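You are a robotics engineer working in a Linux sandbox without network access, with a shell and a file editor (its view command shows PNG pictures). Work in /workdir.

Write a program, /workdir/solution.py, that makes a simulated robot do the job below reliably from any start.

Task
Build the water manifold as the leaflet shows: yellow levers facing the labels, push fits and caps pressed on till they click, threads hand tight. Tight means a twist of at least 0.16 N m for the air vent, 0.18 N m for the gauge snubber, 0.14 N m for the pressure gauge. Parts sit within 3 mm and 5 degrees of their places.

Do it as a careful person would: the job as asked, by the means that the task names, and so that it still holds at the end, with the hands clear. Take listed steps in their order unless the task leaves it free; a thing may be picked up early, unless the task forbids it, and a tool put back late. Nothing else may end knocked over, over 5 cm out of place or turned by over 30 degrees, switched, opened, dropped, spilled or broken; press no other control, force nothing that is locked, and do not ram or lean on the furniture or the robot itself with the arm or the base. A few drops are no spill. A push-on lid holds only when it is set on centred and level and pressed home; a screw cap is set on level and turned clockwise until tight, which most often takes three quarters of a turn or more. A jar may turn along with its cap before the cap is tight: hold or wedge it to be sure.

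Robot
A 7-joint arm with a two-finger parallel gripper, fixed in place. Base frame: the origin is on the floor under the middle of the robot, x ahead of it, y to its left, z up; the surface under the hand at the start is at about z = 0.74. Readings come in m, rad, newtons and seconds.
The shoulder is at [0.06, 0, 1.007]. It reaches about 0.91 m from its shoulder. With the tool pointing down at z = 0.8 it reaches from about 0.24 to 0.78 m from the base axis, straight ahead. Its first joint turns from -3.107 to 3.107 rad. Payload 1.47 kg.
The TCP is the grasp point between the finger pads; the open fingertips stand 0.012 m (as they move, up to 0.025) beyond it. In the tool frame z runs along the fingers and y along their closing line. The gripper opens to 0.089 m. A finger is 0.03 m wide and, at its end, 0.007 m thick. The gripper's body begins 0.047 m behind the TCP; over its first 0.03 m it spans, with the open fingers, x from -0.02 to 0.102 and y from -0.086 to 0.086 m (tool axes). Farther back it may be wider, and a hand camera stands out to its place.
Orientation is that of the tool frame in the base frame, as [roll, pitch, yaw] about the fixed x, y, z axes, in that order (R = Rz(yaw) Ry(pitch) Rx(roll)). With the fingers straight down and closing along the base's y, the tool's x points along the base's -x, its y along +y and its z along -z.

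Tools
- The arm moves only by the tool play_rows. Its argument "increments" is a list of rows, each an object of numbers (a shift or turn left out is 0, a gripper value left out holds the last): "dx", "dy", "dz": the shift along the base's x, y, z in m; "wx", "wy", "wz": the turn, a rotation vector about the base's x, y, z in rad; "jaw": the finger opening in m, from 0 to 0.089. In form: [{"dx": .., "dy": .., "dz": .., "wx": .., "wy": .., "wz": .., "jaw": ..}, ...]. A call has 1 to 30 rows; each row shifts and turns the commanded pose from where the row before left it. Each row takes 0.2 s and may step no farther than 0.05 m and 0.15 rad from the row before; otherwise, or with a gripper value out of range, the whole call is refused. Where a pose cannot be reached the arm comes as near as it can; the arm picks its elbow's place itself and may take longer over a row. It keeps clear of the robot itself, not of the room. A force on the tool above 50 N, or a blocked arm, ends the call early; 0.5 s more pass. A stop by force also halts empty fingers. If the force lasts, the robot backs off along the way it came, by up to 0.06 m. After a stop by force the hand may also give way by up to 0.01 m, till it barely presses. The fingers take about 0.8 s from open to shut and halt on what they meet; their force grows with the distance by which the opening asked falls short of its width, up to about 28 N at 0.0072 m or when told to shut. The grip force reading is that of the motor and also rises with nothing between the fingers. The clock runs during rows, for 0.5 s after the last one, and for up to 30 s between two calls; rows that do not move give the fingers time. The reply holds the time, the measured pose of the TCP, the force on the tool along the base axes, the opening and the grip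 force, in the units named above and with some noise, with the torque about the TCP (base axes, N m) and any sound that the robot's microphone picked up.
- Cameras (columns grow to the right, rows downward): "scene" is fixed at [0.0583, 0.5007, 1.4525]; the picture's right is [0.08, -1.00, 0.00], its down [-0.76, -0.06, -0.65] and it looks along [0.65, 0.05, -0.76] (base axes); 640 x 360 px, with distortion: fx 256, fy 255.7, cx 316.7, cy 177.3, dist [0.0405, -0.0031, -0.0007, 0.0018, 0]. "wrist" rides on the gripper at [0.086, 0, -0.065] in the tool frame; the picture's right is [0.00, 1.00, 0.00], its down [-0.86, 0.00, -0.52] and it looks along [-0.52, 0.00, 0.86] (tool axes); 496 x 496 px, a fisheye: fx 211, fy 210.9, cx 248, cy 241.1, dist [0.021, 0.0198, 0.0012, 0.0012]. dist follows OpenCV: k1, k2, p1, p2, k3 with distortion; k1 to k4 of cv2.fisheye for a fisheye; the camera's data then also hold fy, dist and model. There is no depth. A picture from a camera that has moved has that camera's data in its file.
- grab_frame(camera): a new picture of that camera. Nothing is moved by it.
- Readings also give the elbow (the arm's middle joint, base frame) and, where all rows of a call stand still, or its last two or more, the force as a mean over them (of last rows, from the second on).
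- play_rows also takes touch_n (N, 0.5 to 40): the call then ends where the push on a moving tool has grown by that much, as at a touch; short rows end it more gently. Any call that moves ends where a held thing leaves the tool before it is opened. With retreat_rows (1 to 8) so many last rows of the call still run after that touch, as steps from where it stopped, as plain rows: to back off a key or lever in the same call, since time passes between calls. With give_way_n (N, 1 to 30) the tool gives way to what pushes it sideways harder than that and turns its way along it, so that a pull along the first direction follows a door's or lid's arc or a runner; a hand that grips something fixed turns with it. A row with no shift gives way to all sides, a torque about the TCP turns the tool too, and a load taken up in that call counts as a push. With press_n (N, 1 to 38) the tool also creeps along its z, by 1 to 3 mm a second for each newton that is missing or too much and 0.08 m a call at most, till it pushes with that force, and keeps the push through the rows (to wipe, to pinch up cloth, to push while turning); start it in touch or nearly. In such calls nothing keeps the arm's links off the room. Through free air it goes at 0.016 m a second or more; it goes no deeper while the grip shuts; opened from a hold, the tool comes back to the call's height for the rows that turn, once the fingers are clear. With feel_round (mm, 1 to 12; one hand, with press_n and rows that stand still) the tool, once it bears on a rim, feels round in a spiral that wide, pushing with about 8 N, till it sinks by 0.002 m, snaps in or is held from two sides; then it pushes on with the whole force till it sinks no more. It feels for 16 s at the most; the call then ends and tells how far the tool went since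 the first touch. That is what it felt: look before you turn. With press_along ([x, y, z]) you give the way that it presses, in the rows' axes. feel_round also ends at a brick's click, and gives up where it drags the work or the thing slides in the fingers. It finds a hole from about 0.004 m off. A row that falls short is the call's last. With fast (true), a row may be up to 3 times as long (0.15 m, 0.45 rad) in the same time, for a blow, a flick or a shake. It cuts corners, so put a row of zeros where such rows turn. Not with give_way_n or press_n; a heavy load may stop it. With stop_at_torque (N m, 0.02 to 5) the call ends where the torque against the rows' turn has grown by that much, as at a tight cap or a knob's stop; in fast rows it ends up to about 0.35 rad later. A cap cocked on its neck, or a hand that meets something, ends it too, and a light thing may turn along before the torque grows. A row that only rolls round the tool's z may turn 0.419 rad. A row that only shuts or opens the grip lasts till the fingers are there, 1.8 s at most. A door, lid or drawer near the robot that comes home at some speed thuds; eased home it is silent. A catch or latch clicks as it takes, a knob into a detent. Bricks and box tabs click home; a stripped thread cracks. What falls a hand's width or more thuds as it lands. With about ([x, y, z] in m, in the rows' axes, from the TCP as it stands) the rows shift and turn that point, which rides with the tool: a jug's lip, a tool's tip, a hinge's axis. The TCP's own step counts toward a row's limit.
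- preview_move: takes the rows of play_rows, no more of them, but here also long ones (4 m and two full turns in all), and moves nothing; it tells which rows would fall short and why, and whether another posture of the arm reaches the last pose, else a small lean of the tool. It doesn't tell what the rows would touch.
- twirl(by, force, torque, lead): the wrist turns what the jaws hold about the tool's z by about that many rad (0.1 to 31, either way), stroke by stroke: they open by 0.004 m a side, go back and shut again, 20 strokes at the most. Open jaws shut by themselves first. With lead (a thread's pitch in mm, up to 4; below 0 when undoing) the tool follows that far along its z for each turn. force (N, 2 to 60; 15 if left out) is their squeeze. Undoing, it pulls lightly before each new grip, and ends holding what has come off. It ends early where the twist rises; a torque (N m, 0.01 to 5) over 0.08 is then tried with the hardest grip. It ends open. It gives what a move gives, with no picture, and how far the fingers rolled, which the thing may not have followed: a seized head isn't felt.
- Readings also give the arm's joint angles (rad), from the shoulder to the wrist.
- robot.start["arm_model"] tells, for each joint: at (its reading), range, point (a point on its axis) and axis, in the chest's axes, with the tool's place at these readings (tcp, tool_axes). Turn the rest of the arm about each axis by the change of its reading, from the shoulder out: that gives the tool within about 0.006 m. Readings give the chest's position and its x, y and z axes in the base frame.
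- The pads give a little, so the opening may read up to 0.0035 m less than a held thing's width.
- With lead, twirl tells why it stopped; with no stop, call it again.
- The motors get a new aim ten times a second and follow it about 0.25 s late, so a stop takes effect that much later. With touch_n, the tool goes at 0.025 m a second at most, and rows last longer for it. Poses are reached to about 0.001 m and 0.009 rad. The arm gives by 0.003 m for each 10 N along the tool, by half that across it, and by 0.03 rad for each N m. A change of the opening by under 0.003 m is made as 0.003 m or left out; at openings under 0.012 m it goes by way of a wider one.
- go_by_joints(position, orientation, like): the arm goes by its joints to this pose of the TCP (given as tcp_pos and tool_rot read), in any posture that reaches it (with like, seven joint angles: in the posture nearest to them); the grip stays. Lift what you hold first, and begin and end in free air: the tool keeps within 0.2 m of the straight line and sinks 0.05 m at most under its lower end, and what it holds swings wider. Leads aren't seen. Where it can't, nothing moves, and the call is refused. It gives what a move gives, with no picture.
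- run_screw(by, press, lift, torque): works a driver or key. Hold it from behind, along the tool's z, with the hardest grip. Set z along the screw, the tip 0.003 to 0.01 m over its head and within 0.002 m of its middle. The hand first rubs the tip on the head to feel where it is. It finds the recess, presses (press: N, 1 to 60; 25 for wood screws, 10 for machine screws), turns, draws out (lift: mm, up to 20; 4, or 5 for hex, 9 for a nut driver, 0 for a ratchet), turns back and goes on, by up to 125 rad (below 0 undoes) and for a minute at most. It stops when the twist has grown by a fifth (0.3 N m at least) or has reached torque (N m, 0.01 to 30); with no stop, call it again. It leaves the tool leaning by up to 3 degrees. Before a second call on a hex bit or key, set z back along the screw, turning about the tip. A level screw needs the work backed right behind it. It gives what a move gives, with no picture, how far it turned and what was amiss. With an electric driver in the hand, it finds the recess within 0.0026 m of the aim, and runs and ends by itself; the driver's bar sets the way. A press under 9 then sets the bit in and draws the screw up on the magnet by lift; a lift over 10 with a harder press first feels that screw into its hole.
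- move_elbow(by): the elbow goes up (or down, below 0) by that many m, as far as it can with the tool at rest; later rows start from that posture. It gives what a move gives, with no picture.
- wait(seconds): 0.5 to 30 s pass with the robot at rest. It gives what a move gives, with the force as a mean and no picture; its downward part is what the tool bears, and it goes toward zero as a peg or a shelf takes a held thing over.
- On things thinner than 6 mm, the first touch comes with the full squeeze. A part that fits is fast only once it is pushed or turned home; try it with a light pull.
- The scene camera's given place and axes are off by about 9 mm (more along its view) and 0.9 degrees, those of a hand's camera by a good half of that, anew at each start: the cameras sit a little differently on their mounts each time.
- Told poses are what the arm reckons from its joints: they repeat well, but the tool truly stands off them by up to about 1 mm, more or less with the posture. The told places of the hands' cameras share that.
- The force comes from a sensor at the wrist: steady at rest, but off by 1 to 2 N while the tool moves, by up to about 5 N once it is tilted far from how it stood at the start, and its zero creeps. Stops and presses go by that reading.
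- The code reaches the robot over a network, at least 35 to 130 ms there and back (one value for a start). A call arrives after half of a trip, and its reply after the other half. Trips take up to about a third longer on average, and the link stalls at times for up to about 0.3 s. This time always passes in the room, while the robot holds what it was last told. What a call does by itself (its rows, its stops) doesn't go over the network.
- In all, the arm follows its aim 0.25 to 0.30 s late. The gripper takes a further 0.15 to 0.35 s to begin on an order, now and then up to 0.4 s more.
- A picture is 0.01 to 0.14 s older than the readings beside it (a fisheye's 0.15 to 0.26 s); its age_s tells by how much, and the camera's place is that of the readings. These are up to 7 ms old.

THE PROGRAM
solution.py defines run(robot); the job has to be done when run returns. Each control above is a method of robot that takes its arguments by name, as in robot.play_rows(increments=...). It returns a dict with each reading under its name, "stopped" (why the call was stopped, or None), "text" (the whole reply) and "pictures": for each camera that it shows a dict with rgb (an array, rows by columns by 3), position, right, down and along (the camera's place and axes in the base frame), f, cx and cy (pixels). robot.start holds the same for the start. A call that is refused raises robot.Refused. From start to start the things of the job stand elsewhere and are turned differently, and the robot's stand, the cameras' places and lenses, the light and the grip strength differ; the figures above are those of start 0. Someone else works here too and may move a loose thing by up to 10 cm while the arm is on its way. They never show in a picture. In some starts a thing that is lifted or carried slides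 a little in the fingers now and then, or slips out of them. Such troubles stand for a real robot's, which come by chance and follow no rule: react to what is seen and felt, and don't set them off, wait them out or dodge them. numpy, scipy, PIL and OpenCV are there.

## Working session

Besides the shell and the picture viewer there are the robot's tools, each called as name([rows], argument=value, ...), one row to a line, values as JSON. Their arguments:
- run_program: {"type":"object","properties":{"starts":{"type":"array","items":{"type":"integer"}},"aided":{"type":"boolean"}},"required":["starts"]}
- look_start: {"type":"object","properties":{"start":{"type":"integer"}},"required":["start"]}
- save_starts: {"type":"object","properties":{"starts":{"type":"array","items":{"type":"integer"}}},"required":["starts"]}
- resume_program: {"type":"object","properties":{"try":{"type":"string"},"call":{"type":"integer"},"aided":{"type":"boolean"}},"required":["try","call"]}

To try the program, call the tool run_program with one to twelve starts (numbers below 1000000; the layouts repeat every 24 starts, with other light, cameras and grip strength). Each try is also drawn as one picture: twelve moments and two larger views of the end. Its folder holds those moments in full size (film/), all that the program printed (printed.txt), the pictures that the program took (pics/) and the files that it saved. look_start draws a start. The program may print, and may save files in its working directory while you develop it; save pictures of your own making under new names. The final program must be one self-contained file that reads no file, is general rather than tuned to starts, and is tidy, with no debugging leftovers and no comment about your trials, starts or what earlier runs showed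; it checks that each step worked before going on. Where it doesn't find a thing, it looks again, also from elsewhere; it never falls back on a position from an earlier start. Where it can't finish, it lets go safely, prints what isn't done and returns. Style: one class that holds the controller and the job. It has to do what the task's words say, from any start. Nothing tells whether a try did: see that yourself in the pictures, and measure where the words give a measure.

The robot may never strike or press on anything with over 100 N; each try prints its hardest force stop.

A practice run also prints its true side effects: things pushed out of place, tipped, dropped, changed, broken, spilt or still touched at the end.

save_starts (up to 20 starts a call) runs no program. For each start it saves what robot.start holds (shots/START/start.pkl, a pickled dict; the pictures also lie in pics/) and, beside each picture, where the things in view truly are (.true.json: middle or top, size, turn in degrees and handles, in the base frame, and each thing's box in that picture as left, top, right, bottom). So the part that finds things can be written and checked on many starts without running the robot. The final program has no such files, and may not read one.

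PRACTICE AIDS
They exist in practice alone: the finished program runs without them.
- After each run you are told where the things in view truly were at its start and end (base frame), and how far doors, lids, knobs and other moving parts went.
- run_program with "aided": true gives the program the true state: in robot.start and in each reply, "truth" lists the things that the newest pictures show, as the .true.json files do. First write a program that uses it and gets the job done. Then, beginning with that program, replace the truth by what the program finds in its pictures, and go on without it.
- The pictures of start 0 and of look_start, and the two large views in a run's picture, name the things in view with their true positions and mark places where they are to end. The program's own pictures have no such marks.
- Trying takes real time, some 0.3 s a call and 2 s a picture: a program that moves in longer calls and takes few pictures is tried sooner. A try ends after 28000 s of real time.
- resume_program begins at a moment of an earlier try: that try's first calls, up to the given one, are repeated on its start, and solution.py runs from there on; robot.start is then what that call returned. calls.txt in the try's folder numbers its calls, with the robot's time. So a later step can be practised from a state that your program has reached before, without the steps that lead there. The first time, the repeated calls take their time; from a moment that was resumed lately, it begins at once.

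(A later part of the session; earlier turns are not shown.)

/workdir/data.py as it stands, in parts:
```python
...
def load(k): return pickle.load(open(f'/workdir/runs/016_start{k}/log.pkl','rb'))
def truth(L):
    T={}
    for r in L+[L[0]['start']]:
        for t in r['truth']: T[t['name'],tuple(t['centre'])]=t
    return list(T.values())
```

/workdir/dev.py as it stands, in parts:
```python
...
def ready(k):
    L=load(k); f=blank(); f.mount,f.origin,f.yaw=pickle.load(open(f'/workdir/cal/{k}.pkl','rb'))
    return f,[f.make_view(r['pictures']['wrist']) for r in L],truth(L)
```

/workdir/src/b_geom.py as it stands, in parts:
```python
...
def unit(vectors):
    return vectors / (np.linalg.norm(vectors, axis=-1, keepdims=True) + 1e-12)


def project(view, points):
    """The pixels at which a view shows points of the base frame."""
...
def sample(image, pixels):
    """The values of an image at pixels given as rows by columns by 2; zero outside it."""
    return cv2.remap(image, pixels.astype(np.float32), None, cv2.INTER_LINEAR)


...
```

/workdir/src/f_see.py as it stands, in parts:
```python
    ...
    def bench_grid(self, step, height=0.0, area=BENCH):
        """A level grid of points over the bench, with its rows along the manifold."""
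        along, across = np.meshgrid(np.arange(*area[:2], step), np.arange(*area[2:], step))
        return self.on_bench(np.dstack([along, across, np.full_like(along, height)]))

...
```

```bash
cd /workdir; ls; ls src; wc -l src/*; cat dev.py data.py; cat src/a_head.py src/b_geom.py src/c_shapes.py src/d_class.py src/f_see.py
```

```text
ba.py
ba2.py
base.py
base2.py
cal
cam.py
data.py
dev.py
fit.py
fit1.py
leaf.npz
meas.py
mock.py
pics
runs
shots
showlog.py
solution.py
src
start0
t1.py
t2.py
t3.py
t4.py
t5.py
t6.py
t7.py
tr.py
v
x0.npy
a_head.py
b_geom.py
c_shapes.py
d_class.py
f_see.py
   27 src/a_head.py
   69 src/b_geom.py
   70 src/c_shapes.py
    4 src/d_class.py
  135 src/f_see.py
  305 total
import glob,time,sys,pickle
exec(compile(''.join(open(f).read() for f in sorted(glob.glob('/workdir/src/*.py'))),'job','exec'))
from data import *
np.set_printoptions(suppress=True,linewidth=200,precision=3)
def blank():
    f=object.__new__(Fitter); f.mount=np.zeros(6); f.origin=np.array([0,0,.74]); f.shoulder=np.array([.06,0,1.007]); return f
def ready(k):
    L=load(k); f=blank(); f.mount,f.origin,f.yaw=pickle.load(open(f'/workdir/cal/{k}.pkl','rb'))
    return f,[f.make_view(r['pictures']['wrist']) for r in L],truth(L)
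import pickle,numpy as np,glob
STARTS=[0,25,26,27,28,29,30,31,32,33,34,35]
def load(k): return pickle.load(open(f'/workdir/runs/016_start{k}/log.pkl','rb'))
def truth(L):
    T={}
    for r in L+[L[0]['start']]:
        for t in r['truth']: T[t['name'],tuple(t['centre'])]=t
    return list(T.values())
"""Builds the water manifold of the leaflet with a seven-joint arm and a wrist camera."""

import itertools
from types import SimpleNamespace as Record

import cv2
import numpy as np
from scipy.optimize import least_squares
from scipy.spatial.transform import Rotation

MM = 0.001
DEG = np.pi / 180
UP = np.array([0.0, 0.0, 1.0])

# The manifold's frame: x from the hot end to the cold end, y away from the labels, z up from the bench.
BENCH = (-0.40, 0.40, -0.38, 0.22)
HOT_PORT, COLD_PORT = -0.165, 0.165
STUBS = -0.103 + 0.05 * np.arange(5)
CLAMPS = ((-0.135, (0.8, 0.3)), (-0.076, (0.8, 0.3)), (0.0205, (-0.6, 0.8)), (0.128, (-0.6, 0.8)))

# Shapes are stacks of drums: radius, lower and upper height.
STUB = MM * np.array([(10.2, 50, 57.5), (7.9, 57.5, 76.5)])
PORT = MM * np.array([(11.4, 50, 58), (7.9, 58, 68.5)])


class Trouble(Exception):
    """A step can't be done as planned."""


def turn(angle):
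    """The rotation about the vertical."""
    c, s = np.cos(angle), np.sin(angle)
    return np.array([[c, -s, 0.0], [s, c, 0.0], [0.0, 0.0, 1.0]])


def rotation(vector):
    return Rotation.from_rotvec(vector).as_matrix()


def rotation_vector(matrix):
    return Rotation.from_matrix(matrix).as_rotvec()


def wrap(angle):
    return (angle + np.pi) % (2 * np.pi) - np.pi


def unit(vectors):
    return vectors / (np.linalg.norm(vectors, axis=-1, keepdims=True) + 1e-12)


def project(view, points):
    """The pixels at which a view shows points of the base frame."""
    x, y, z = np.moveaxis((points - view.eye) @ view.axes.T, -1, 0)
    lens, k = view.lens, view.lens["dist"]
    if lens["model"] == "fisheye":
        r = np.hypot(x, y) + 1e-9
        t = np.arctan2(r, z)
        scale = t * np.polyval([k[3], k[2], k[1], k[0], 1.0], t * t) / r
    else:
        z = np.maximum(z, 0.3 * np.hypot(x, y) + 1e-6)
        scale = np.polyval([k[4], k[1], k[0], 1.0], (x * x + y * y) / z**2) / z
    return np.stack([x * scale * lens["f"] + lens["cx"], y * scale * lens["fy"] + lens["cy"]], -1)


def fisheye_rays(lens, pixels):
    """The directions of pixels in the axes of a fisheye camera."""
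    xy = (pixels - [lens["cx"], lens["cy"]]) / [lens["f"], lens["fy"]]
    angles = np.linspace(0.0, 1.5, 600)
    radii = angles * np.polyval([*lens["dist"][3::-1], 1.0], angles**2)
    t = np.interp(np.linalg.norm(xy, axis=-1), radii, angles)[..., None]
    return np.concatenate([unit(xy) * np.sin(t), np.cos(t)], -1)


def sample(image, pixels):
    """The values of an image at pixels given as rows by columns by 2; zero outside it."""
    return cv2.remap(image, pixels.astype(np.float32), None, cv2.INTER_LINEAR)


def blur(image, sigma):
    return cv2.GaussianBlur(image, (0, 0), sigma)


def tones(rgb):
    """Log brightness, red against green and blue against green."""
    r, g, b = np.moveaxis(np.log(rgb.astype(np.float32) + 10), -1, 0)
    return np.stack([(r + g + b) / 3, r - g, b - g], -1)


def edge_tensor(rgb):
    """Per pixel, the products of the x and y slopes of brightness and colour."""
    r, g, b = np.moveaxis(blur(rgb.astype(np.float32), 0.7), -1, 0)
    grey = (r + g + b) / 3
    dy, dx = np.gradient(np.dstack([grey, 1.5 * (r - g), 1.5 * (b - g)]), axis=(0, 1))
    tensor = np.dstack([(dx * dx).sum(2), 2 * (dx * dy).sum(2), (dy * dy).sum(2)])
    return tensor / (blur(grey, 5)[..., None] + 15) ** 2


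def drum_outline(drums, eye, step=1.5 * MM):
    """Points and tangents of the edges that a stack of coaxial drums shows to an eye."""
    toward = np.arctan2(eye[1], eye[0])
    points, tangents = [], []
    for radius, low, high in drums:
        angles = toward + np.linspace(0, 2 * np.pi, int(2 * np.pi * radius / step), endpoint=False)
        ring = np.c_[np.cos(angles), np.sin(angles), 0 * angles]
        for height in (low, high):
            points.append(radius * ring + height * UP)
            tangents.append(np.cross(UP, ring))
        heights = np.arange(low + step / 2, high, step)[:, None]
        for side in (-1, 1):
            angle = toward + side * np.arccos(min(1.0, radius / (np.hypot(*eye[:2]) + 1e-9)))
            points.append(radius * turn(angle)[:, 0] + heights * UP)
            tangents.append(np.ones_like(heights) * UP)
    points, tangents = np.vstack(points), np.vstack(tangents)
    seen = ~hidden_by_drums(points, eye, drums)
    return points[seen], tangents[seen]


def hidden_by_drums(points, eye, drums):
    sight = points[:, None] + unit(eye - points)[:, None] * np.geomspace(0.8 * MM, 0.08, 16)[:, None]
    radius, height = np.hypot(sight[..., :1], sight[..., 1:2]), sight[..., 2:]
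    return ((radius < drums[:, 0] - 0.2 * MM) & (height > drums[:, 1] - 1e-5) & (height < drums[:, 2])).any((1, 2))


def fit_outline(sights, moves, ranges, levels=3):
    """Search the mix of small moves that best lays an outline on the edges in some views.

    sights holds (view, points, tangents); moves(points) gives the shift of the points for a unit
    of each move. Returns the amounts of the moves and the mean edge strength there.
    """
    prepared = []
    for view, points, tangents in sights:
        pixels = project(view, points)
        clear = sample(view.mask, pixels[None])[0] > 0.99 if len(points) else []
        if not np.any(clear):
            continue
        points, tangents, pixels = points[clear], tangents[clear], pixels[clear]
        nx, ny = unit(project(view, points + 1e-5 * tangents) - pixels).T[::-1] * [[1], [-1]]
        slopes = [(project(view, points + 1e-4 * move) - pixels) / 1e-4 for move in moves(points)]
        prepared.append((view, pixels, np.array(slopes), np.c_[nx * nx, nx * ny, ny * ny].astype(np.float32)))
    best, spans = np.zeros(len(ranges)), np.array(ranges, float)
    if not prepared:
        return best, 0.0
    count = {1: 25, 2: 17, 3: 9}.get(len(ranges), 5)
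    for _ in range(levels):
        trials = best + spans * np.array(list(itertools.product(np.linspace(-1, 1, count), repeat=len(ranges))))
        total = 0.0
        for view, pixels, slopes, normals in prepared:
            tensor = sample(view.edges, pixels + np.tensordot(trials, slopes, 1))
            strength = np.sqrt(np.maximum(np.einsum("tpk,pk->tp", tensor, normals), 0))
            total = total + (strength / (strength + 0.15)).sum(1)
        best, spans = trials[total.argmax()], spans * 2.5 / (count - 1)
    return best, total.max() / sum(len(pixels) for _, pixels, _, _ in prepared)


def peak_offset(surface):
    """Where a correlation surface peaks, from its middle; None if it has no clear peak."""
    _, top, _, (x, y) = cv2.minMaxLoc(surface)
    if top < 0.8 or min(x, y) == 0 or max(x, y) == len(surface) - 1:
        return None
    w = surface[y - 1:y + 2, x - 1:x + 2]
    mixed = (w[2, 2] + w[0, 0] - w[0, 2] - w[2, 0]) / 4
    bend = -np.array([[w[1, 2] + w[1, 0] - 2 * top, mixed], [mixed, w[2, 1] + w[0, 1] - 2 * top]])
    if np.linalg.eigvalsh(bend)[0] < 0.02:
        return None
    return np.linalg.solve(bend, [(w[1, 2] - w[1, 0]) / 2, (w[2, 1] - w[0, 1]) / 2]) + [x, y] - len(surface) // 2


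class Fitter:
    """The controller and the job."""

    # ---- Cameras ----

    def make_view(self, picture):
        rows, columns = np.indices(picture["rgb"].shape[:2])
        clear = np.ones(rows.shape, bool)
        if picture["model"] == "fisheye":
            aside = abs(columns - picture["cx"])
            clear = (np.hypot(aside, rows - picture["cy"]) < 232) & (rows < 365) & ((rows < 272) | (aside < 50))
        view = Record(lens=picture, eye=np.array(picture["position"]), mask=clear.astype(np.float32),
                      axes=np.array([picture["right"], picture["down"], picture["along"]]),
                      tones=tones(picture["rgb"]), edges=edge_tensor(picture["rgb"]))
        view.told = view.eye, view.axes
        if picture["model"] == "fisheye":
            view.eye, view.axes = self.remounted(view, self.mount)
        return view

    @staticmethod
    def remounted(view, mount):
        """A wrist view's eye and axes, given the error of the camera's mount."""
        eye, axes = view.told
        return eye + mount[:3] @ axes, rotation(mount[3:]) @ axes

    def bench_grid(self, step, height=0.0, area=BENCH):
        """A level grid of points over the bench, with its rows along the manifold."""
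        along, across = np.meshgrid(np.arange(*area[:2], step), np.arange(*area[2:], step))
        return self.on_bench(np.dstack([along, across, np.full_like(along, height)]))

    def on_bench(self, points):
        """From the manifold's frame to the base frame."""
        return self.origin + np.asarray(points) @ turn(self.yaw).T

    def match_views(self, views):
        """Spots of the bench seen in two views: both views' numbers and both pixels."""
        step, patch, slack = 1.1 * MM, 8, 12
        grid = self.bench_grid(step, 3 * MM)
        flats = []
        for view in views:
            pixels = project(view, grid)
            flat = sample(view.tones[..., 0], pixels)
            clear = (sample(view.mask, pixels) > 0.99) & (np.linalg.norm(grid - view.eye, axis=2) < 0.42)
            clear = cv2.erode(clear.astype(np.uint8), np.ones((2 * (patch + slack) + 1,) * 2), borderValue=0)
            flats.append((blur(flat, 0.7) - blur(flat, 5), clear))
        matches = []
        for (i, (first, clear_i)), (j, (second, clear_j)) in itertools.combinations(enumerate(flats), 2):
            corners = cv2.goodFeaturesToTrack(first, 150, 0.002, 9, mask=clear_i & clear_j, blockSize=7)
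            for x, y in [] if corners is None else corners[:, 0].astype(int):
                a, b = patch, patch + slack
                offset = peak_offset(cv2.matchTemplate(second[y - b:y + b + 1, x - b:x + b + 1],
                                                       first[y - a:y + a + 1, x - a:x + a + 1], cv2.TM_CCOEFF_NORMED))
                if offset is not None:
                    twin = grid[y, x] + turn(self.yaw)[:, :2] @ offset * step
                    matches.append([i, j, *project(views[i], grid[y, x]), *project(views[j], twin)])
        return np.array(matches).reshape(-1, 6)

    def calibrate(self, views):
        """Find how the wrist camera truly sits, and the bench's height, from overlapping views."""
        def triangulate(mount):
            eyes, axes = map(np.array, zip(*(self.remounted(view, mount) for view in views)))
            a, b = np.einsum("ni,nij->nj", rays[0], axes[first]), np.einsum("ni,nij->nj", rays[1], axes[second])
            normal, base = np.cross(a, b), eyes[second] - eyes[first]
            size = np.linalg.norm(normal, axis=1)
            s, t = ((np.cross(base, ray) * normal).sum(1) / size**2 for ray in (b, a))
            miss = (base * normal).sum(1) / size / np.hypot(s, t) * views[0].lens["f"]
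            return miss, eyes[first, 2] + a[:, 2] * s

        def misfit(mount, softness):
            miss = triangulate(mount)[0] / softness
            return np.r_[np.sign(miss) * np.sqrt(np.log1p(miss**2)), mount / np.repeat([0.005, 0.01], 3)]

        for _ in range(2):
            matches = self.match_views(views)
            if len(matches) < 100:
                raise Trouble("the views of the bench don't match")
            first, second = matches[:, :2].T.astype(int)
            rays = [fisheye_rays(views[0].lens, matches[:, k:k + 2]) for k in (2, 4)]
            for softness in (1.5, 0.5):
                self.mount = least_squares(misfit, self.mount, args=(softness,), x_scale=MM, max_nfev=12).x
            for view in views:
                view.eye, view.axes = self.remounted(view, self.mount)
        miss, heights = triangulate(self.mount)
        heights = heights[abs(miss) < 0.5]
        levels = self.origin[2] + np.arange(-12, 12, 0.1) * MM
        self.origin[2] = levels[np.exp(-((heights - levels[:, None]) / MM) ** 2).sum(1).argmax()]
        self.dbg = len(matches), np.median(abs(miss))

    # ---- Finding the manifold ----

    def spot_manifold(self, view):
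        """Roughly place the manifold by its copper pipe and its red and blue clamps."""
        step = 5 * MM
        x, y = np.meshgrid(*[np.arange(-1.0, 1.0, step)] * 2)
        grid = np.dstack([x + self.shoulder[0], y + self.shoulder[1], np.full_like(x, self.origin[2] + 0.042)])
        pixels = project(view, grid)
        colour = sample(view.tones[..., 1:] - np.median(view.tones[view.mask > 0], 0)[1:], pixels)
        in_reach = (abs(np.hypot(x, y) - 0.62) < 0.27) & (sample(view.mask, pixels) > 0.99)
        in_reach &= unit(grid - view.eye) @ view.axes[2] > 0.45
        offsets = np.dstack(np.meshgrid(*[np.arange(-37, 38) * step] * 2))
        best = (0.0, None, None)
        for yaw in np.arange(0, 360, 5) * DEG:
            facing = in_reach & (abs(wrap(yaw + np.pi / 2 - np.arctan2(y, x))) < 70 * DEG)
            if not facing.any():
                continue
            along, across = np.moveaxis(offsets @ turn(yaw)[:2, :2], -1, 0)
            pattern = np.zeros((*along.shape, 2), np.float32)
            pattern[(abs(across) < 0.014) & (abs(along) < 0.17)] = 0.35, -0.25
            for middle, tint in CLAMPS:
                pattern[(abs(along - middle) < 0.007) & (abs(across) < 0.017)] = tint
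            window = ((abs(across) < 0.035) & (abs(along) < 0.175)).astype(np.float32)
            pattern = blur(pattern, 0.8)
            pattern = (pattern - pattern[window > 0].mean(0)) * window[..., None]
            match = sum(cv2.filter2D(colour[..., k], -1, pattern[..., k]) for k in (0, 1))
            spread = (cv2.filter2D((colour**2).sum(2), -1, window)
                      - (cv2.filter2D(colour, -1, window) ** 2).sum(2) / window.sum())
            score = facing * match / np.linalg.norm(pattern) / np.sqrt(spread + 0.002 * window.sum())
            if score.max() > best[0]:
                best = score.max(), grid.reshape(-1, 3)[score.argmax(), :2], yaw
        return best

    def fit_manifold(self, views):
        """Place the manifold exactly by the outlines of its stubs and ports."""
        def moves(points):
            axes = turn(self.yaw)
            return axes[:, 0], axes[:, 1], np.cross(UP, points - self.origin) / 0.165

        for span in (8 * MM, 3 * MM, 1 * MM):
            sights = []
            for along, drums in [(u, STUB) for u in STUBS] + [(u, PORT) for u in (HOT_PORT, COLD_PORT)]:
                foot = self.on_bench([along, 0, 0])
                for view in sorted(views, key=lambda v: np.linalg.norm(v.eye - foot))[:6]:
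                    points, tangents = drum_outline(drums, view.eye - foot)
                    sights.append((view, points + foot, tangents))
            (along, across, twist), strength = fit_outline(sights, moves, [span] * 3, 2)
            self.origin, self.yaw = self.on_bench([along, across, 0]), self.yaw + twist / 0.165
        return strength
```

```bash
cd /workdir; cat base.py base2.py; cat mock.py
```

```text
import numpy as np, pickle
from scipy.spatial.transform import Rotation as Rot
def pose(r): return np.array(r['tcp_pos']), Rot.from_euler('xyz', r['tool_rot']).as_matrix()
def down(yaw): return Rot.from_euler('z',yaw).as_matrix()@np.diag([-1.,1,-1])
def hand(psi,th=0.):
    return Rot.from_euler('z',psi).as_matrix()@Rot.from_euler('y',-th).as_matrix()@np.diag([1.,-1,-1])
class Arm:
    def __init__(s,st):
        m=st['arm_model']; A=np.array(st['chest axes']).T; o=np.array(st['chest position'])
        s.at=np.array(m['at']); s.rng=np.array(m['range']); s.pt=np.array(m['point'])+o; s.ax=np.array(m['axis']); s.ax/=np.linalg.norm(s.ax,axis=1)[:,None]
        s.tcp=np.array(m['tcp'])+o; s.R=np.array(m['tool_axes']).T
    def fk(s,q):
        R=np.eye(3);t=np.zeros(3);P=[];A=[]
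        Rs=Rot.from_rotvec(s.ax*(np.array(q)-s.at)[:,None]).as_matrix()
        for i in range(7):
            P.append(R@s.pt[i]+t);A.append(R@s.ax[i])
            t=t+R@(s.pt[i]-Rs[i]@s.pt[i]);R=R@Rs[i]
        return R@s.tcp+t,R@s.R,np.array(P),np.array(A)
    def ik(s,p,R):
        az=np.arctan2(p[1],p[0]-0.06); yaw=np.arctan2(R[1,1],R[0,1])-np.pi/2
        q=np.array([az,0.3,0,1.5,0,1.2,(az-yaw)%(2*np.pi)-np.pi])
        for it in range(60):
            t,Rq,P,A=s.fk(q)
            e=np.r_[p-t,0.3*Rot.from_matrix(R@Rq.T).as_rotvec()]
            if np.linalg.norm(e)<1e-4: break
            J=np.r_[np.cross(A,t-P).T,0.3*A.T]; J[:,2]=0
            q=np.clip(q+J.T@np.linalg.solve(J@J.T+1e-3*np.eye(6),e),s.rng[:,0]+.03,s.rng[:,1]-.03)
        return q,np.linalg.norm(e)
class Base:
    def __init__(s,robot):
        s.robot=robot; s.r=robot.start; s.p,s.R=pose(s.r); s.arm=Arm(robot.start); s.log=[]
    def rows(s,rows,**k):
        s.r=s.robot.play_rows(increments=rows,**k)
        for w in rows:
            s.p=s.p+[w.get(a,0) for a in ('dx','dy','dz')]; s.R=Rot.from_rotvec([w.get(a,0) for a in ('wx','wy','wz')]).as_matrix()@s.R
        if s.r['stopped'] or k or np.linalg.norm(s.p-s.r['tcp_pos'])>0.0025 or Rot.from_matrix(s.R@pose(s.r)[1].T).magnitude()>0.015: s.p,s.R=pose(s.r)
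        return s.r
    def go(s,p,R,jaw=None,step=0.04,**k):
        p0,R0=s.p,s.R
        d=np.array(p)-p0; w=Rot.from_matrix(R@R0.T).as_rotvec()
        n=int(max(np.linalg.norm(d)/step,np.linalg.norm(w)/0.14))+1
        row=dict(zip(('dx','dy','dz','wx','wy','wz'),map(float,np.r_[d,w]/n)))
        if jaw is not None: row['jaw']=jaw
        while n>0:
            s.rows([row]*min(n,30),**k); n-=30
            if s.r['stopped']: break
        s.show(p,R)
    def show(s,p,R):
        p1,R1=pose(s.r)
        print(np.round(p,4),'err mm',np.round((p1-p)*1e3,1),'mrad',np.round(Rot.from_matrix(R1@R.T).as_rotvec()*1e3),s.r['stopped'],s.r['joint angles'])
    def jgo(s,p,R):
        q,e=s.arm.ik(np.array(p),R)
        s.r=s.robot.go_by_joints(position=list(map(float,p)),orientation=list(map(float,Rot.from_matrix(R).as_euler('xyz'))),like=list(map(float,q)))
        s.p,s.R=np.array(p,float),R
        print('ik',np.round(q,2),e); s.show(p,R)
    def pic(s):
        s.r=s.robot.wait(seconds=0.5); r=s.robot.grab_frame(camera='wrist'); s.log.append({**s.r,**r}); return r
    def save(s): pickle.dump(s.log,open('log.pkl','wb'))
D=np.radians
def tip(gap): return np.interp(gap,[0,.012,.025,.04,.06,.089],[.0245,.0253,.0254,.0243,.0212,.0123])
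class Exp(Base):
    def show(s,p,R): pass
    def st(s,tag=''):
        r=s.r; extra=[l for l in r['text'].split('\n') if l.split(':')[0] not in ('t','mean force','stops so far','tcp_pos','tool_rot','ft_force','wrist_torque','finger_gap','gripper_force','joint angles','elbow','chest position','chest axes',"joints allow a turn about the tool's z of")]
        print(tag,r['t'],r['tcp_pos'],'base z %.1f'%((r['tcp_pos'][2]-s.off[2]-.74)*1e3),'F',r['ft_force'],'T',r['wrist_torque'],r['finger_gap'],r['gripper_force'],[e[:130] for e in extra])
    def pick(s,xy,z0,dia,low,psi,th,safe=0.92):
        """low: height of the lowest finger corner above the part's base"""
        R=hand(psi,th); t=tip(dia)
        fw=np.array([np.cos(psi),np.sin(psi),0])
        s.off=np.array([0,0,low+t*np.cos(th)+0.0145*abs(np.sin(th))])-fw*(t-0.010)*np.sin(th)
        p=np.array([*xy,z0])+s.off
        s.go([*s.p[:2],max(safe,s.p[2])],s.R)
        s.go([*p[:2],safe],R,jaw=dia+0.014)
        s.go(p+[0,0,0.02],R); s.go(p,R,step=0.005); s.rows([{}])
        s.rows([{'jaw':0.0}]); s.st('grip')
        s.off=np.array(s.r['tcp_pos'])-[*xy,z0]; s.psi=psi; s.th=th
        s.go([*p[:2],safe],R)
    def at(s,xy,z,psi,**k):
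        Rz=Rot.from_euler('z',psi-s.psi).as_matrix(); s.off=Rz@s.off; s.psi=psi
        s.go(np.array([*xy,z])+s.off,hand(psi,s.th),**k)
    def turn(s,a,n,**k):
        about=[-s.off[0],-s.off[1],0.0]
        z=k.pop('dz',0.)
        y0=pose(s.r)[1]
        s.r=s.robot.play_rows(increments=[{'wz':float(a/n),'dz':z/n}]*n,about=list(map(float,about)),**k)
        s.p,s.R=pose(s.r); d=Rot.from_matrix(s.R@y0.T).as_rotvec()[2]
        s.off=Rot.from_euler('z',d).as_matrix()@s.off; s.psi+=d
        return d
class Exp2(Exp):
    def rows(s,rows,**k):
        s.r=s.robot.play_rows(increments=rows,**k)
        P=[s.p];Rs=[s.R]
        for w in rows:
            P.append(P[-1]+[w.get(a,0) for a in ('dx','dy','dz')]); Rs.append(Rot.from_rotvec([w.get(a,0) for a in ('wx','wy','wz')]).as_matrix()@Rs[-1])
        s.p,s.R=P[-1].copy(),Rs[-1]
        if s.r['stopped'] and 'stop_at_torque' in k:
            p,R=pose(s.r); d=Rot.from_matrix(R@s.R.T).as_rotvec()[2]; Rz=Rot.from_euler('z',d).as_matrix()
            s.R=Rz@s.R; s.p=s.axis+Rz@(s.p-s.axis)
        if s.r['stopped'] or 'press_n' in k: s.p[2]=s.r['tcp_pos'][2]-s.r['ft_force'][2]*0.00028
        if 'feel_round' in k: s.p[:2]=s.r['tcp_pos'][:2]
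        return s.r
    def st(s,tag=''):
        Exp.st(s,tag+' e'+str(np.round((s.r['tcp_pos']-s.p)*1e3,1)))
    def turn(s,xy,a,n,dz=0.,**k):
        s.axis=np.array([*xy,0]); rows=[]; p=s.p; Rz=Rot.from_euler('z',a/n).as_matrix(); R0=s.R
        for i in range(n):
            q=s.axis+Rz@(p-s.axis)+[0,0,dz/n]; rows.append(dict(dx=float(q[0]-p[0]),dy=float(q[1]-p[1]),dz=dz/n,wz=float(a/n))); p=q
        s.rows(rows,**k)
        d=Rot.from_matrix(s.R@R0.T).as_rotvec()[2]
        s.off=Rot.from_euler('z',d).as_matrix()@s.off; s.psi+=d
        return d
    def look(s,xy,psi,z=0.9):
        s.go([*s.p[:2],z+0.02],s.R)
        for a in (0,0.8):
            s.go([xy[0],xy[1],z],hand(psi+a,D(25))); s.pic()
import numpy as np, pickle
from scipy.spatial.transform import Rotation as Rot
np.set_printoptions(suppress=True,linewidth=200)
D=np.radians; UP=np.array([0,0,1.])
def pose(r): return np.array(r['tcp_pos']), Rot.from_euler('xyz', r['tool_rot']).as_matrix()
def Rz(a): return Rot.from_euler('z',a).as_matrix()
def hand(psi,th=0.): return Rz(psi)@Rot.from_euler('y',-th).as_matrix()@np.diag([1.,-1,-1])
def tip(gap): return np.interp(gap,[0,.012,.025,.04,.06,.089],[.0245,.0253,.0254,.0243,.0212,.0123])
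SKIP=('t','mean force','stops so far','tcp_pos','tool_rot','ft_force','wrist_torque','finger_gap','gripper_force','joint angles','elbow','chest position','chest axes',"joints allow a turn about the tool's z of")
class E:
    def __init__(s,robot):
        s.robot=robot; s.r=robot.start; s.p,s.R=pose(s.r); s.log=[]; s.off=np.zeros(3); s.quiet=False
    def extra(s): return [l[:150] for l in s.r['text'].split('\n') if l.split(':')[0] not in SKIP]
    def st(s,tag=''):
        r=s.r; p,R=pose(r); b=p+R@s.off
        print(tag,r['t'],'base',np.round((b-[0,0,.74])*1e3,1),'e',np.round((p-s.p)*1e3,1),'F',r['ft_force'],'T',r['wrist_torque'],r['finger_gap'],r['gripper_force'],s.extra())
    def play(s,poses,jaw=None,**k):
        for i in range(0,len(poses),30):
            rows=[];p,R=s.p,s.R;p0=p
            for q,Q in poses[i:i+30]:
                d=np.round(q-p,4); w=np.round(Rot.from_matrix(Q@R.T).as_rotvec(),4)
                p=p+d;R=Rot.from_rotvec(w).as_matrix()@R
                rows.append(dict(zip(('dx','dy','dz','wx','wy','wz'),map(float,np.r_[d,w]))))
            if jaw is not None: rows[0]['jaw']=float(jaw)
            s.r=s.robot.play_rows(increments=rows,**k); s.p,s.R=p,R
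            m,M=pose(s.r)
            if s.r['stopped'] and 'touch_n' in k and "row's line" in s.r['text']:
                u=(p-p0)/np.linalg.norm(p-p0); s.p=p0+u*(u@(m-p0))
            elif s.r['stopped'] or 'press_n' in k or 'short' in s.r['text']: s.p,s.R=m,M
            if s.extra() and not k: s.st('  note')
            if s.r['stopped']: break
    def go(s,p,R=None,step=0.045,**k):
        R=s.R if R is None else R; p=np.array(p,float)
        w=Rot.from_matrix(R@s.R.T).as_rotvec(); n=int(max(np.linalg.norm(p-s.p)/step,np.linalg.norm(w)/0.14))+1
        s.play([(s.p+(p-s.p)*t,Rot.from_rotvec(w*t).as_matrix()@s.R) for t in np.arange(1,n+1)/n],**k)
    def jaw(s,j): s.r=s.robot.play_rows(increments=[{'jaw':j}])
    def over(s,p,R,safe=1.0,**k):
        s.go([*s.p[:2],max(safe,s.p[2])]); s.go([*p[:2],safe],R,**k)
    def pick(s,xy,z0,dia,low,psi,th,safe=0.92,open=0.014,lift=True):
        R=hand(psi,th); t=tip(dia); fw=np.array([np.cos(psi),np.sin(psi),0]); b=np.array([*xy,z0])
        p=b+UP*(low+t*np.cos(th)+0.0145*abs(np.sin(th)))-fw*(t-0.012)*np.sin(th)
        s.over(p,R,safe,jaw=dia+open); s.go(p+UP*0.02); s.go(p,step=0.005); s.jaw(0)
        m,M=pose(s.r); s.off=M.T@(b-m); s.off[1]=0; s.th=th; s.st('grip')
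        if lift: s.go([*p[:2],safe])
    def put(s,xy,z,psi,**k):
        R=hand(psi,s.th); s.go(np.array([*xy,z])-R@s.off,R,**k)
    def settle(s,b):
        for i in range(3):
            m,M=pose(s.r); e=(np.array(b)-(m+M@s.off)[:2])
            if np.linalg.norm(e)<0.0005: break
            s.go(s.p+[*e,0])
    def turn(s,xy,a,dz=0.,**k):
        c=np.array([*xy,0]); n=int(abs(a)/0.13)+1
        s.play([(c+Rz(a*t)@(s.p-c)+UP*dz*t,Rz(a*t)@s.R) for t in np.arange(1,n+1)/n],**k)
    def thread(s,xy,dia,tq,n=20,arc=D(90),dz=-0.0004):
        for i in range(n):
            T=[]
            for j in range(3):
                s.turn(xy,-arc/3,dz/3); T.append(s.r['wrist_torque'][2])
                if T[-1]>tq: break
            s.st('turn %d %s'%(i,T))
            if T[-1]>tq: break
            s.jaw(dia+0.01); s.turn(xy,arc); s.jaw(0)
    def pic(s,cam='wrist'):
        s.r=s.robot.wait(seconds=0.5); r=s.robot.grab_frame(camera=cam); s.log.append({**s.r,**r}); return r
    def save(s): pickle.dump(s.log,open('log.pkl','wb'))
COLD=np.array([0.7418,0.3258]);HOT=np.array([0.5085,0.5597]);U=(COLD-HOT)/np.linalg.norm(COLD-HOT);N=D(44.93)
MID=(COLD+HOT)/2; STUB=[MID+U*u for u in (-.103,-.053,-.003,.047,.097)]
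def stairs(b,n,dz=0.001,top=24):
    for i in range(n):
        b.go(b.p-UP*dz); b.st('  s')
        if b.r['ft_force'][2]>top: break
import time
class F(E):
    psi=None
    def over(s,p,R,safe=1.0,**k):
        if s.p[2]<safe-0.002: s.go([*s.p[:2],safe])
        def ang(p,R):
            az=np.arctan2(p[1],p[0]-.06); psi=np.arctan2(-R[1,1],-R[0,1])-np.pi/2
            return az+(psi-az+np.pi)%(2*np.pi)-np.pi
        p=np.array([*p[:2],safe]); a,b=ang(s.p,s.R),ang(p,R); A,B=Rz(-a)@s.R,Rz(-b)@R; w=Rot.from_matrix(B@A.T).as_rotvec()
        n=int(max(np.linalg.norm(p-s.p)/0.045,np.hypot(b-a,np.linalg.norm(w))/0.14))+1
        s.play([(s.p+(p-s.p)*t,Rz(a+(b-a)*t)@Rot.from_rotvec(w*t).as_matrix()@A) for t in np.arange(1,n+1)/n],**k)
    def carry(s,xy,z,psi):
        R=hand(psi,s.th); p=np.array([*xy,z])-R@s.off; s.over(p,R,max(p[2],s.p[2])); s.go(p)
    def press(s,top=32,dz=0.003,n=25):
        for i in range(n):
            s.go(s.p-UP*dz); 
            if s.r['ft_force'][2]>8 and i%2 or 'snap' in s.r['text'] or s.r['ft_force'][2]>top: s.st('  s')
            if s.r['ft_force'][2]>top or 'snap' in s.r['text']: break
    def leave(s,j):
        m,M=pose(s.r); s.go(m,M); s.jaw(j); s.go(s.p+UP*0.06)
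def axis(x,y,yaw): return np.array([x,y])-0.0045*np.array([np.cos(D(yaw-90)),np.sin(D(yaw-90))])
class G(F):
    def press(s,top=32,dz=0.003,n=25,every=2):
        for i in range(n):
            f=np.array(s.r['ft_force']); side=np.clip(f*0.00015,-.001,.001)*[1,1,0]
            s.go(s.p-UP*dz+side); 
            if s.r['ft_force'][2]>3 and i%every==0 or s.r['ft_force'][2]>top: s.st('  s')
            if s.r['ft_force'][2]>top or 'snap' in s.r['text']: break
    def truth(s,z): print([(t['name'][:5],t['centre'],t['yaw'],t['tilt']) for t in s.log[-1]['truth'] if t['centre'][2]>z])
import pickle,sys,runpy,os,numpy as np
from scipy.spatial.transform import Rotation as Rot
class Mock:
    class Refused(Exception): pass
    def __init__(s,k):
        s.start=pickle.load(open(f'/workdir/shots/{k}/start.pkl','rb')); s.p=np.array(s.start['tcp_pos']); s.R=Rot.from_euler('xyz',s.start['tool_rot'])
    def rep(s): return {**s.start,'tcp_pos':list(s.p),'tool_rot':list(s.R.as_euler('xyz')),'pictures':{}}
    def play_rows(s,increments,**k):
        assert 1<=len(increments)<=30
        for w in increments:
            d=[w.get(a,0) for a in('dx','dy','dz')];r=[w.get(a,0) for a in('wx','wy','wz')]
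            assert np.linalg.norm(d)<=.05 and np.linalg.norm(r)<=.15
            s.p=s.p+d; s.R=Rot.from_rotvec(r)*s.R
        return s.rep()
    def go_by_joints(s,position,orientation,like): s.p=np.array(position); s.R=Rot.from_euler('xyz',orientation); return s.rep()
    def wait(s,seconds): return s.rep()
    def grab_frame(s,camera): return {'pictures':{camera:s.start['pictures'][camera]},'truth':[]}
os.makedirs('/tmp/m',exist_ok=True); os.chdir('/tmp/m')
runpy.run_path('/workdir/solution.py')['run'](Mock(int(sys.argv[1])))
```

```bash
cd /workdir; cat t6.py; cat t7.py; ls v | head -50; ls start0/pics; python3 -c "
from data import *
L=load(0); print(L[0].keys()); 
for t in truth(L): print(t)
"
```

```text
from dev import *
import warnings; warnings.simplefilter('ignore')
ims=[]
for k in (26,31,34):
    f,V,T=ready(k); row=[]
    for h in (0.0,0.021):
        g=f.bench_grid(1.1*MM,h); S=[]
        for v in V:
            px=project(v,g); t=sample(v.tones,px); ok=(sample(v.mask,px)>.99)&(unit(v.eye-g)[...,2]>0.6)
            t[~ok]=np.nan; S.append(t)
        m=np.nanmedian(S,0); l=np.dstack([m[...,1],0*m[...,1],m[...,2]]); l=l-l.mean(2,keepdims=True)+m[...,:1]
        row.append(np.nan_to_num(np.clip((np.exp(l)-10)*1.2,0,255))[::-1,:,::-1].astype(np.uint8))
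    ims.append(np.hstack(row))
cv2.imwrite('v/a.png',np.vstack(ims))
from dev import *
import warnings; warnings.simplefilter('ignore')
def med(V,P):
    S=[]
    for v in V:
        px=project(v,P[None]); t=sample(v.tones,px)[0]; ok=(sample(v.mask,px)[0]>.99)&(unit(v.eye-P)[...,2]>0.6); t[~ok]=np.nan; S.append(t)
    return np.nanmedian(S,0)
def ring(p,r0,r1,z):
    a=np.linspace(0,6.28,24); return np.vstack([np.c_[p[0]+r*MM*np.cos(a),p[1]+r*MM*np.sin(a),0*a+.74+z*MM] for r in np.linspace(r0,r1,3)])
R={}
for k in STARTS:
    f,V,T=ready(k); wood=np.nanmedian(med(V,f.bench_grid(0.01,0,(-.3,.3,-.29,.08)).reshape(-1,3)),0); print(k,wood,end=' ')
    for t in T:
        p=np.array(t['centre'][:2]); a=(t['yaw']-90)*DEG; d=np.array([np.cos(a),np.sin(a)])
        Z={'test cap':[(0,10,21)],'push-fit valve':[(10,12.5,60),(0,6,60),(0,4,20)],'red riser':[(0,5,110),(0,3,55),(0,3,35)],'blue riser':[(0,3,55),(0,3,35)],'label bar':[(12,14,14),(0,7,14)]}[t['name']]
        if 'valve' in t['name']:
            p=p-0.0045*d; R.setdefault('lever',[]).append(np.nanmean(med(V,ring(p+0.0205*d,0,1,52)),0)-wood)
        for z in Z: R.setdefault((t['name'],z),[]).append(np.nanmean(med(V,ring(p,*z)),0)-wood)
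print()
for k,v in R.items(): print(k,np.mean(v,0),np.std(v,0),np.min(v,0),np.max(v,0))
a.png
b.png
c.png
scenes.png
w0.png
wrists.png
000_scene.json
000_scene.png
000_wrist.json
000_wrist.png
dict_keys(['stopped', 'text', 't', 'tcp_pos', 'tool_rot', 'ft_force', 'mean force', 'wrist_torque', 'finger_gap', 'gripper_force', 'joint angles', 'elbow', 'chest position', 'chest axes', 'truth', 'pictures', 'taken', 'coarse', 'start'])
{'name': 'label bar', 'centre': [0.657, 0.283, 0.747], 'size': [0.248, 0.032, 0.014], 'yaw': -45.0, 'tilt': 0, 'foot_top_z': [0.74, 0.754]}
{'name': 'push-fit valve', 'centre': [0.297, 0.456, 0.77], 'size': [0.027, 0.036, 0.06], 'yaw': -46.0, 'tilt': 0, 'foot_top_z': [0.74, 0.8]}
{'name': 'red riser', 'centre': [0.374, 0.474, 0.799], 'size': [0.018, 0.018, 0.102], 'yaw': -42.0, 'tilt': 0, 'foot_top_z': [0.748, 0.85]}
{'name': 'test cap', 'centre': [0.459, 0.269, 0.75], 'size': [0.025, 0.025, 0.021], 'yaw': 43.0, 'tilt': 0, 'foot_top_z': [0.74, 0.761]}
{'name': 'push-fit valve', 'centre': [0.327, 0.422, 0.77], 'size': [0.027, 0.036, 0.06], 'yaw': -53.0, 'tilt': 0, 'foot_top_z': [0.74, 0.8]}
{'name': 'red riser', 'centre': [0.445, 0.41, 0.799], 'size': [0.018, 0.018, 0.102], 'yaw': -42.0, 'tilt': 0, 'foot_top_z': [0.748, 0.85]}
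{'name': 'test cap', 'centre': [0.488, 0.21, 0.75], 'size': [0.025, 0.025, 0.021], 'yaw': 125.0, 'tilt': 0, 'foot_top_z': [0.74, 0.761]}
{'name': 'push-fit valve', 'centre': [0.377, 0.354, 0.77], 'size': [0.027, 0.036, 0.06], 'yaw': 97.0, 'tilt': 0, 'foot_top_z': [0.74, 0.8]}
{'name': 'blue riser', 'centre': [0.338, 0.507, 0.799], 'size': [0.018, 0.018, 0.102], 'yaw': -42.0, 'tilt': 0, 'foot_top_z': [0.748, 0.85]}
{'name': 'test cap', 'centre': [0.545, 0.122, 0.75], 'size': [0.025, 0.025, 0.021], 'yaw': -48.0, 'tilt': 0, 'foot_top_z': [0.74, 0.761]}
{'name': 'push-fit valve', 'centre': [0.254, 0.413, 0.77], 'size': [0.027, 0.036, 0.06], 'yaw': 166.0, 'tilt': 0, 'foot_top_z': [0.74, 0.8]}
{'name': 'blue riser', 'centre': [0.48, 0.378, 0.799], 'size': [0.018, 0.018, 0.102], 'yaw': -42.0, 'tilt': 0, 'foot_top_z': [0.748, 0.85]}
{'name': 'test cap', 'centre': [0.518, 0.256, 0.75], 'size': [0.025, 0.025, 0.021], 'yaw': 143.0, 'tilt': 0, 'foot_top_z': [0.74, 0.761]}
{'name': 'push-fit valve', 'centre': [0.379, 0.569, 0.77], 'size': [0.027, 0.036, 0.06], 'yaw': -97.0, 'tilt': 0, 'foot_top_z': [0.74, 0.8]}
{'name': 'blue riser', 'centre': [0.409, 0.442, 0.799], 'size': [0.018, 0.018, 0.102], 'yaw': -42.0, 'tilt': 0, 'foot_top_z': [0.748, 0.85]}
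{'name': 'test cap', 'centre': [0.598, 0.249, 0.75], 'size': [0.025, 0.025, 0.021], 'yaw': -119.0, 'tilt': 0, 'foot_top_z': [0.74, 0.761]}
```

View /workdir/start0/pics/000_scene.png

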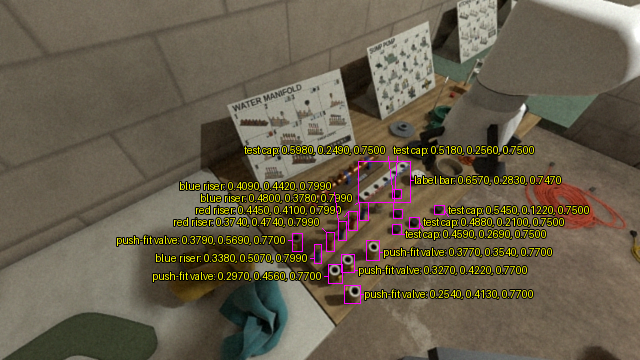

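```bash
cd /workdir; cat > t8.py <<'E'
from dev import *
import warnings; warnings.simplefilter('ignore')
def rgb(m):
    l=np.dstack([m[...,1],0*m[...,1],m[...,2]]); l=l-l.mean(2,keepdims=True)+m[...,:1]
    return np.nan_to_num(np.clip((np.exp(l)-10)*1.2,0,255))[::-1,:,::-1].astype(np.uint8)
ims=[]
for k in map(int,sys.argv[2:]):
    f,V,T=ready(k); 
    g=f.bench_grid(1.1*MM,float(sys.argv[1])); S=[]
    for v in V:
        px=project(v,g); t=sample(v.tones,px); ok=(sample(v.mask,px)>.99)&(unit(v.eye-g)[...,2]>0.6)
        t[~ok]=np.nan; S.append(t)
    ims.append(rgb(np.nanmedian(S,0)))
cv2.imwrite('v/a.png',np.vstack([np.hstack(ims[i:i+2]) for i in range(0,len(ims),2)]))
E
python3 t8.py 0.02 0 25 26 27 28 29
```

```text
(no output)
```

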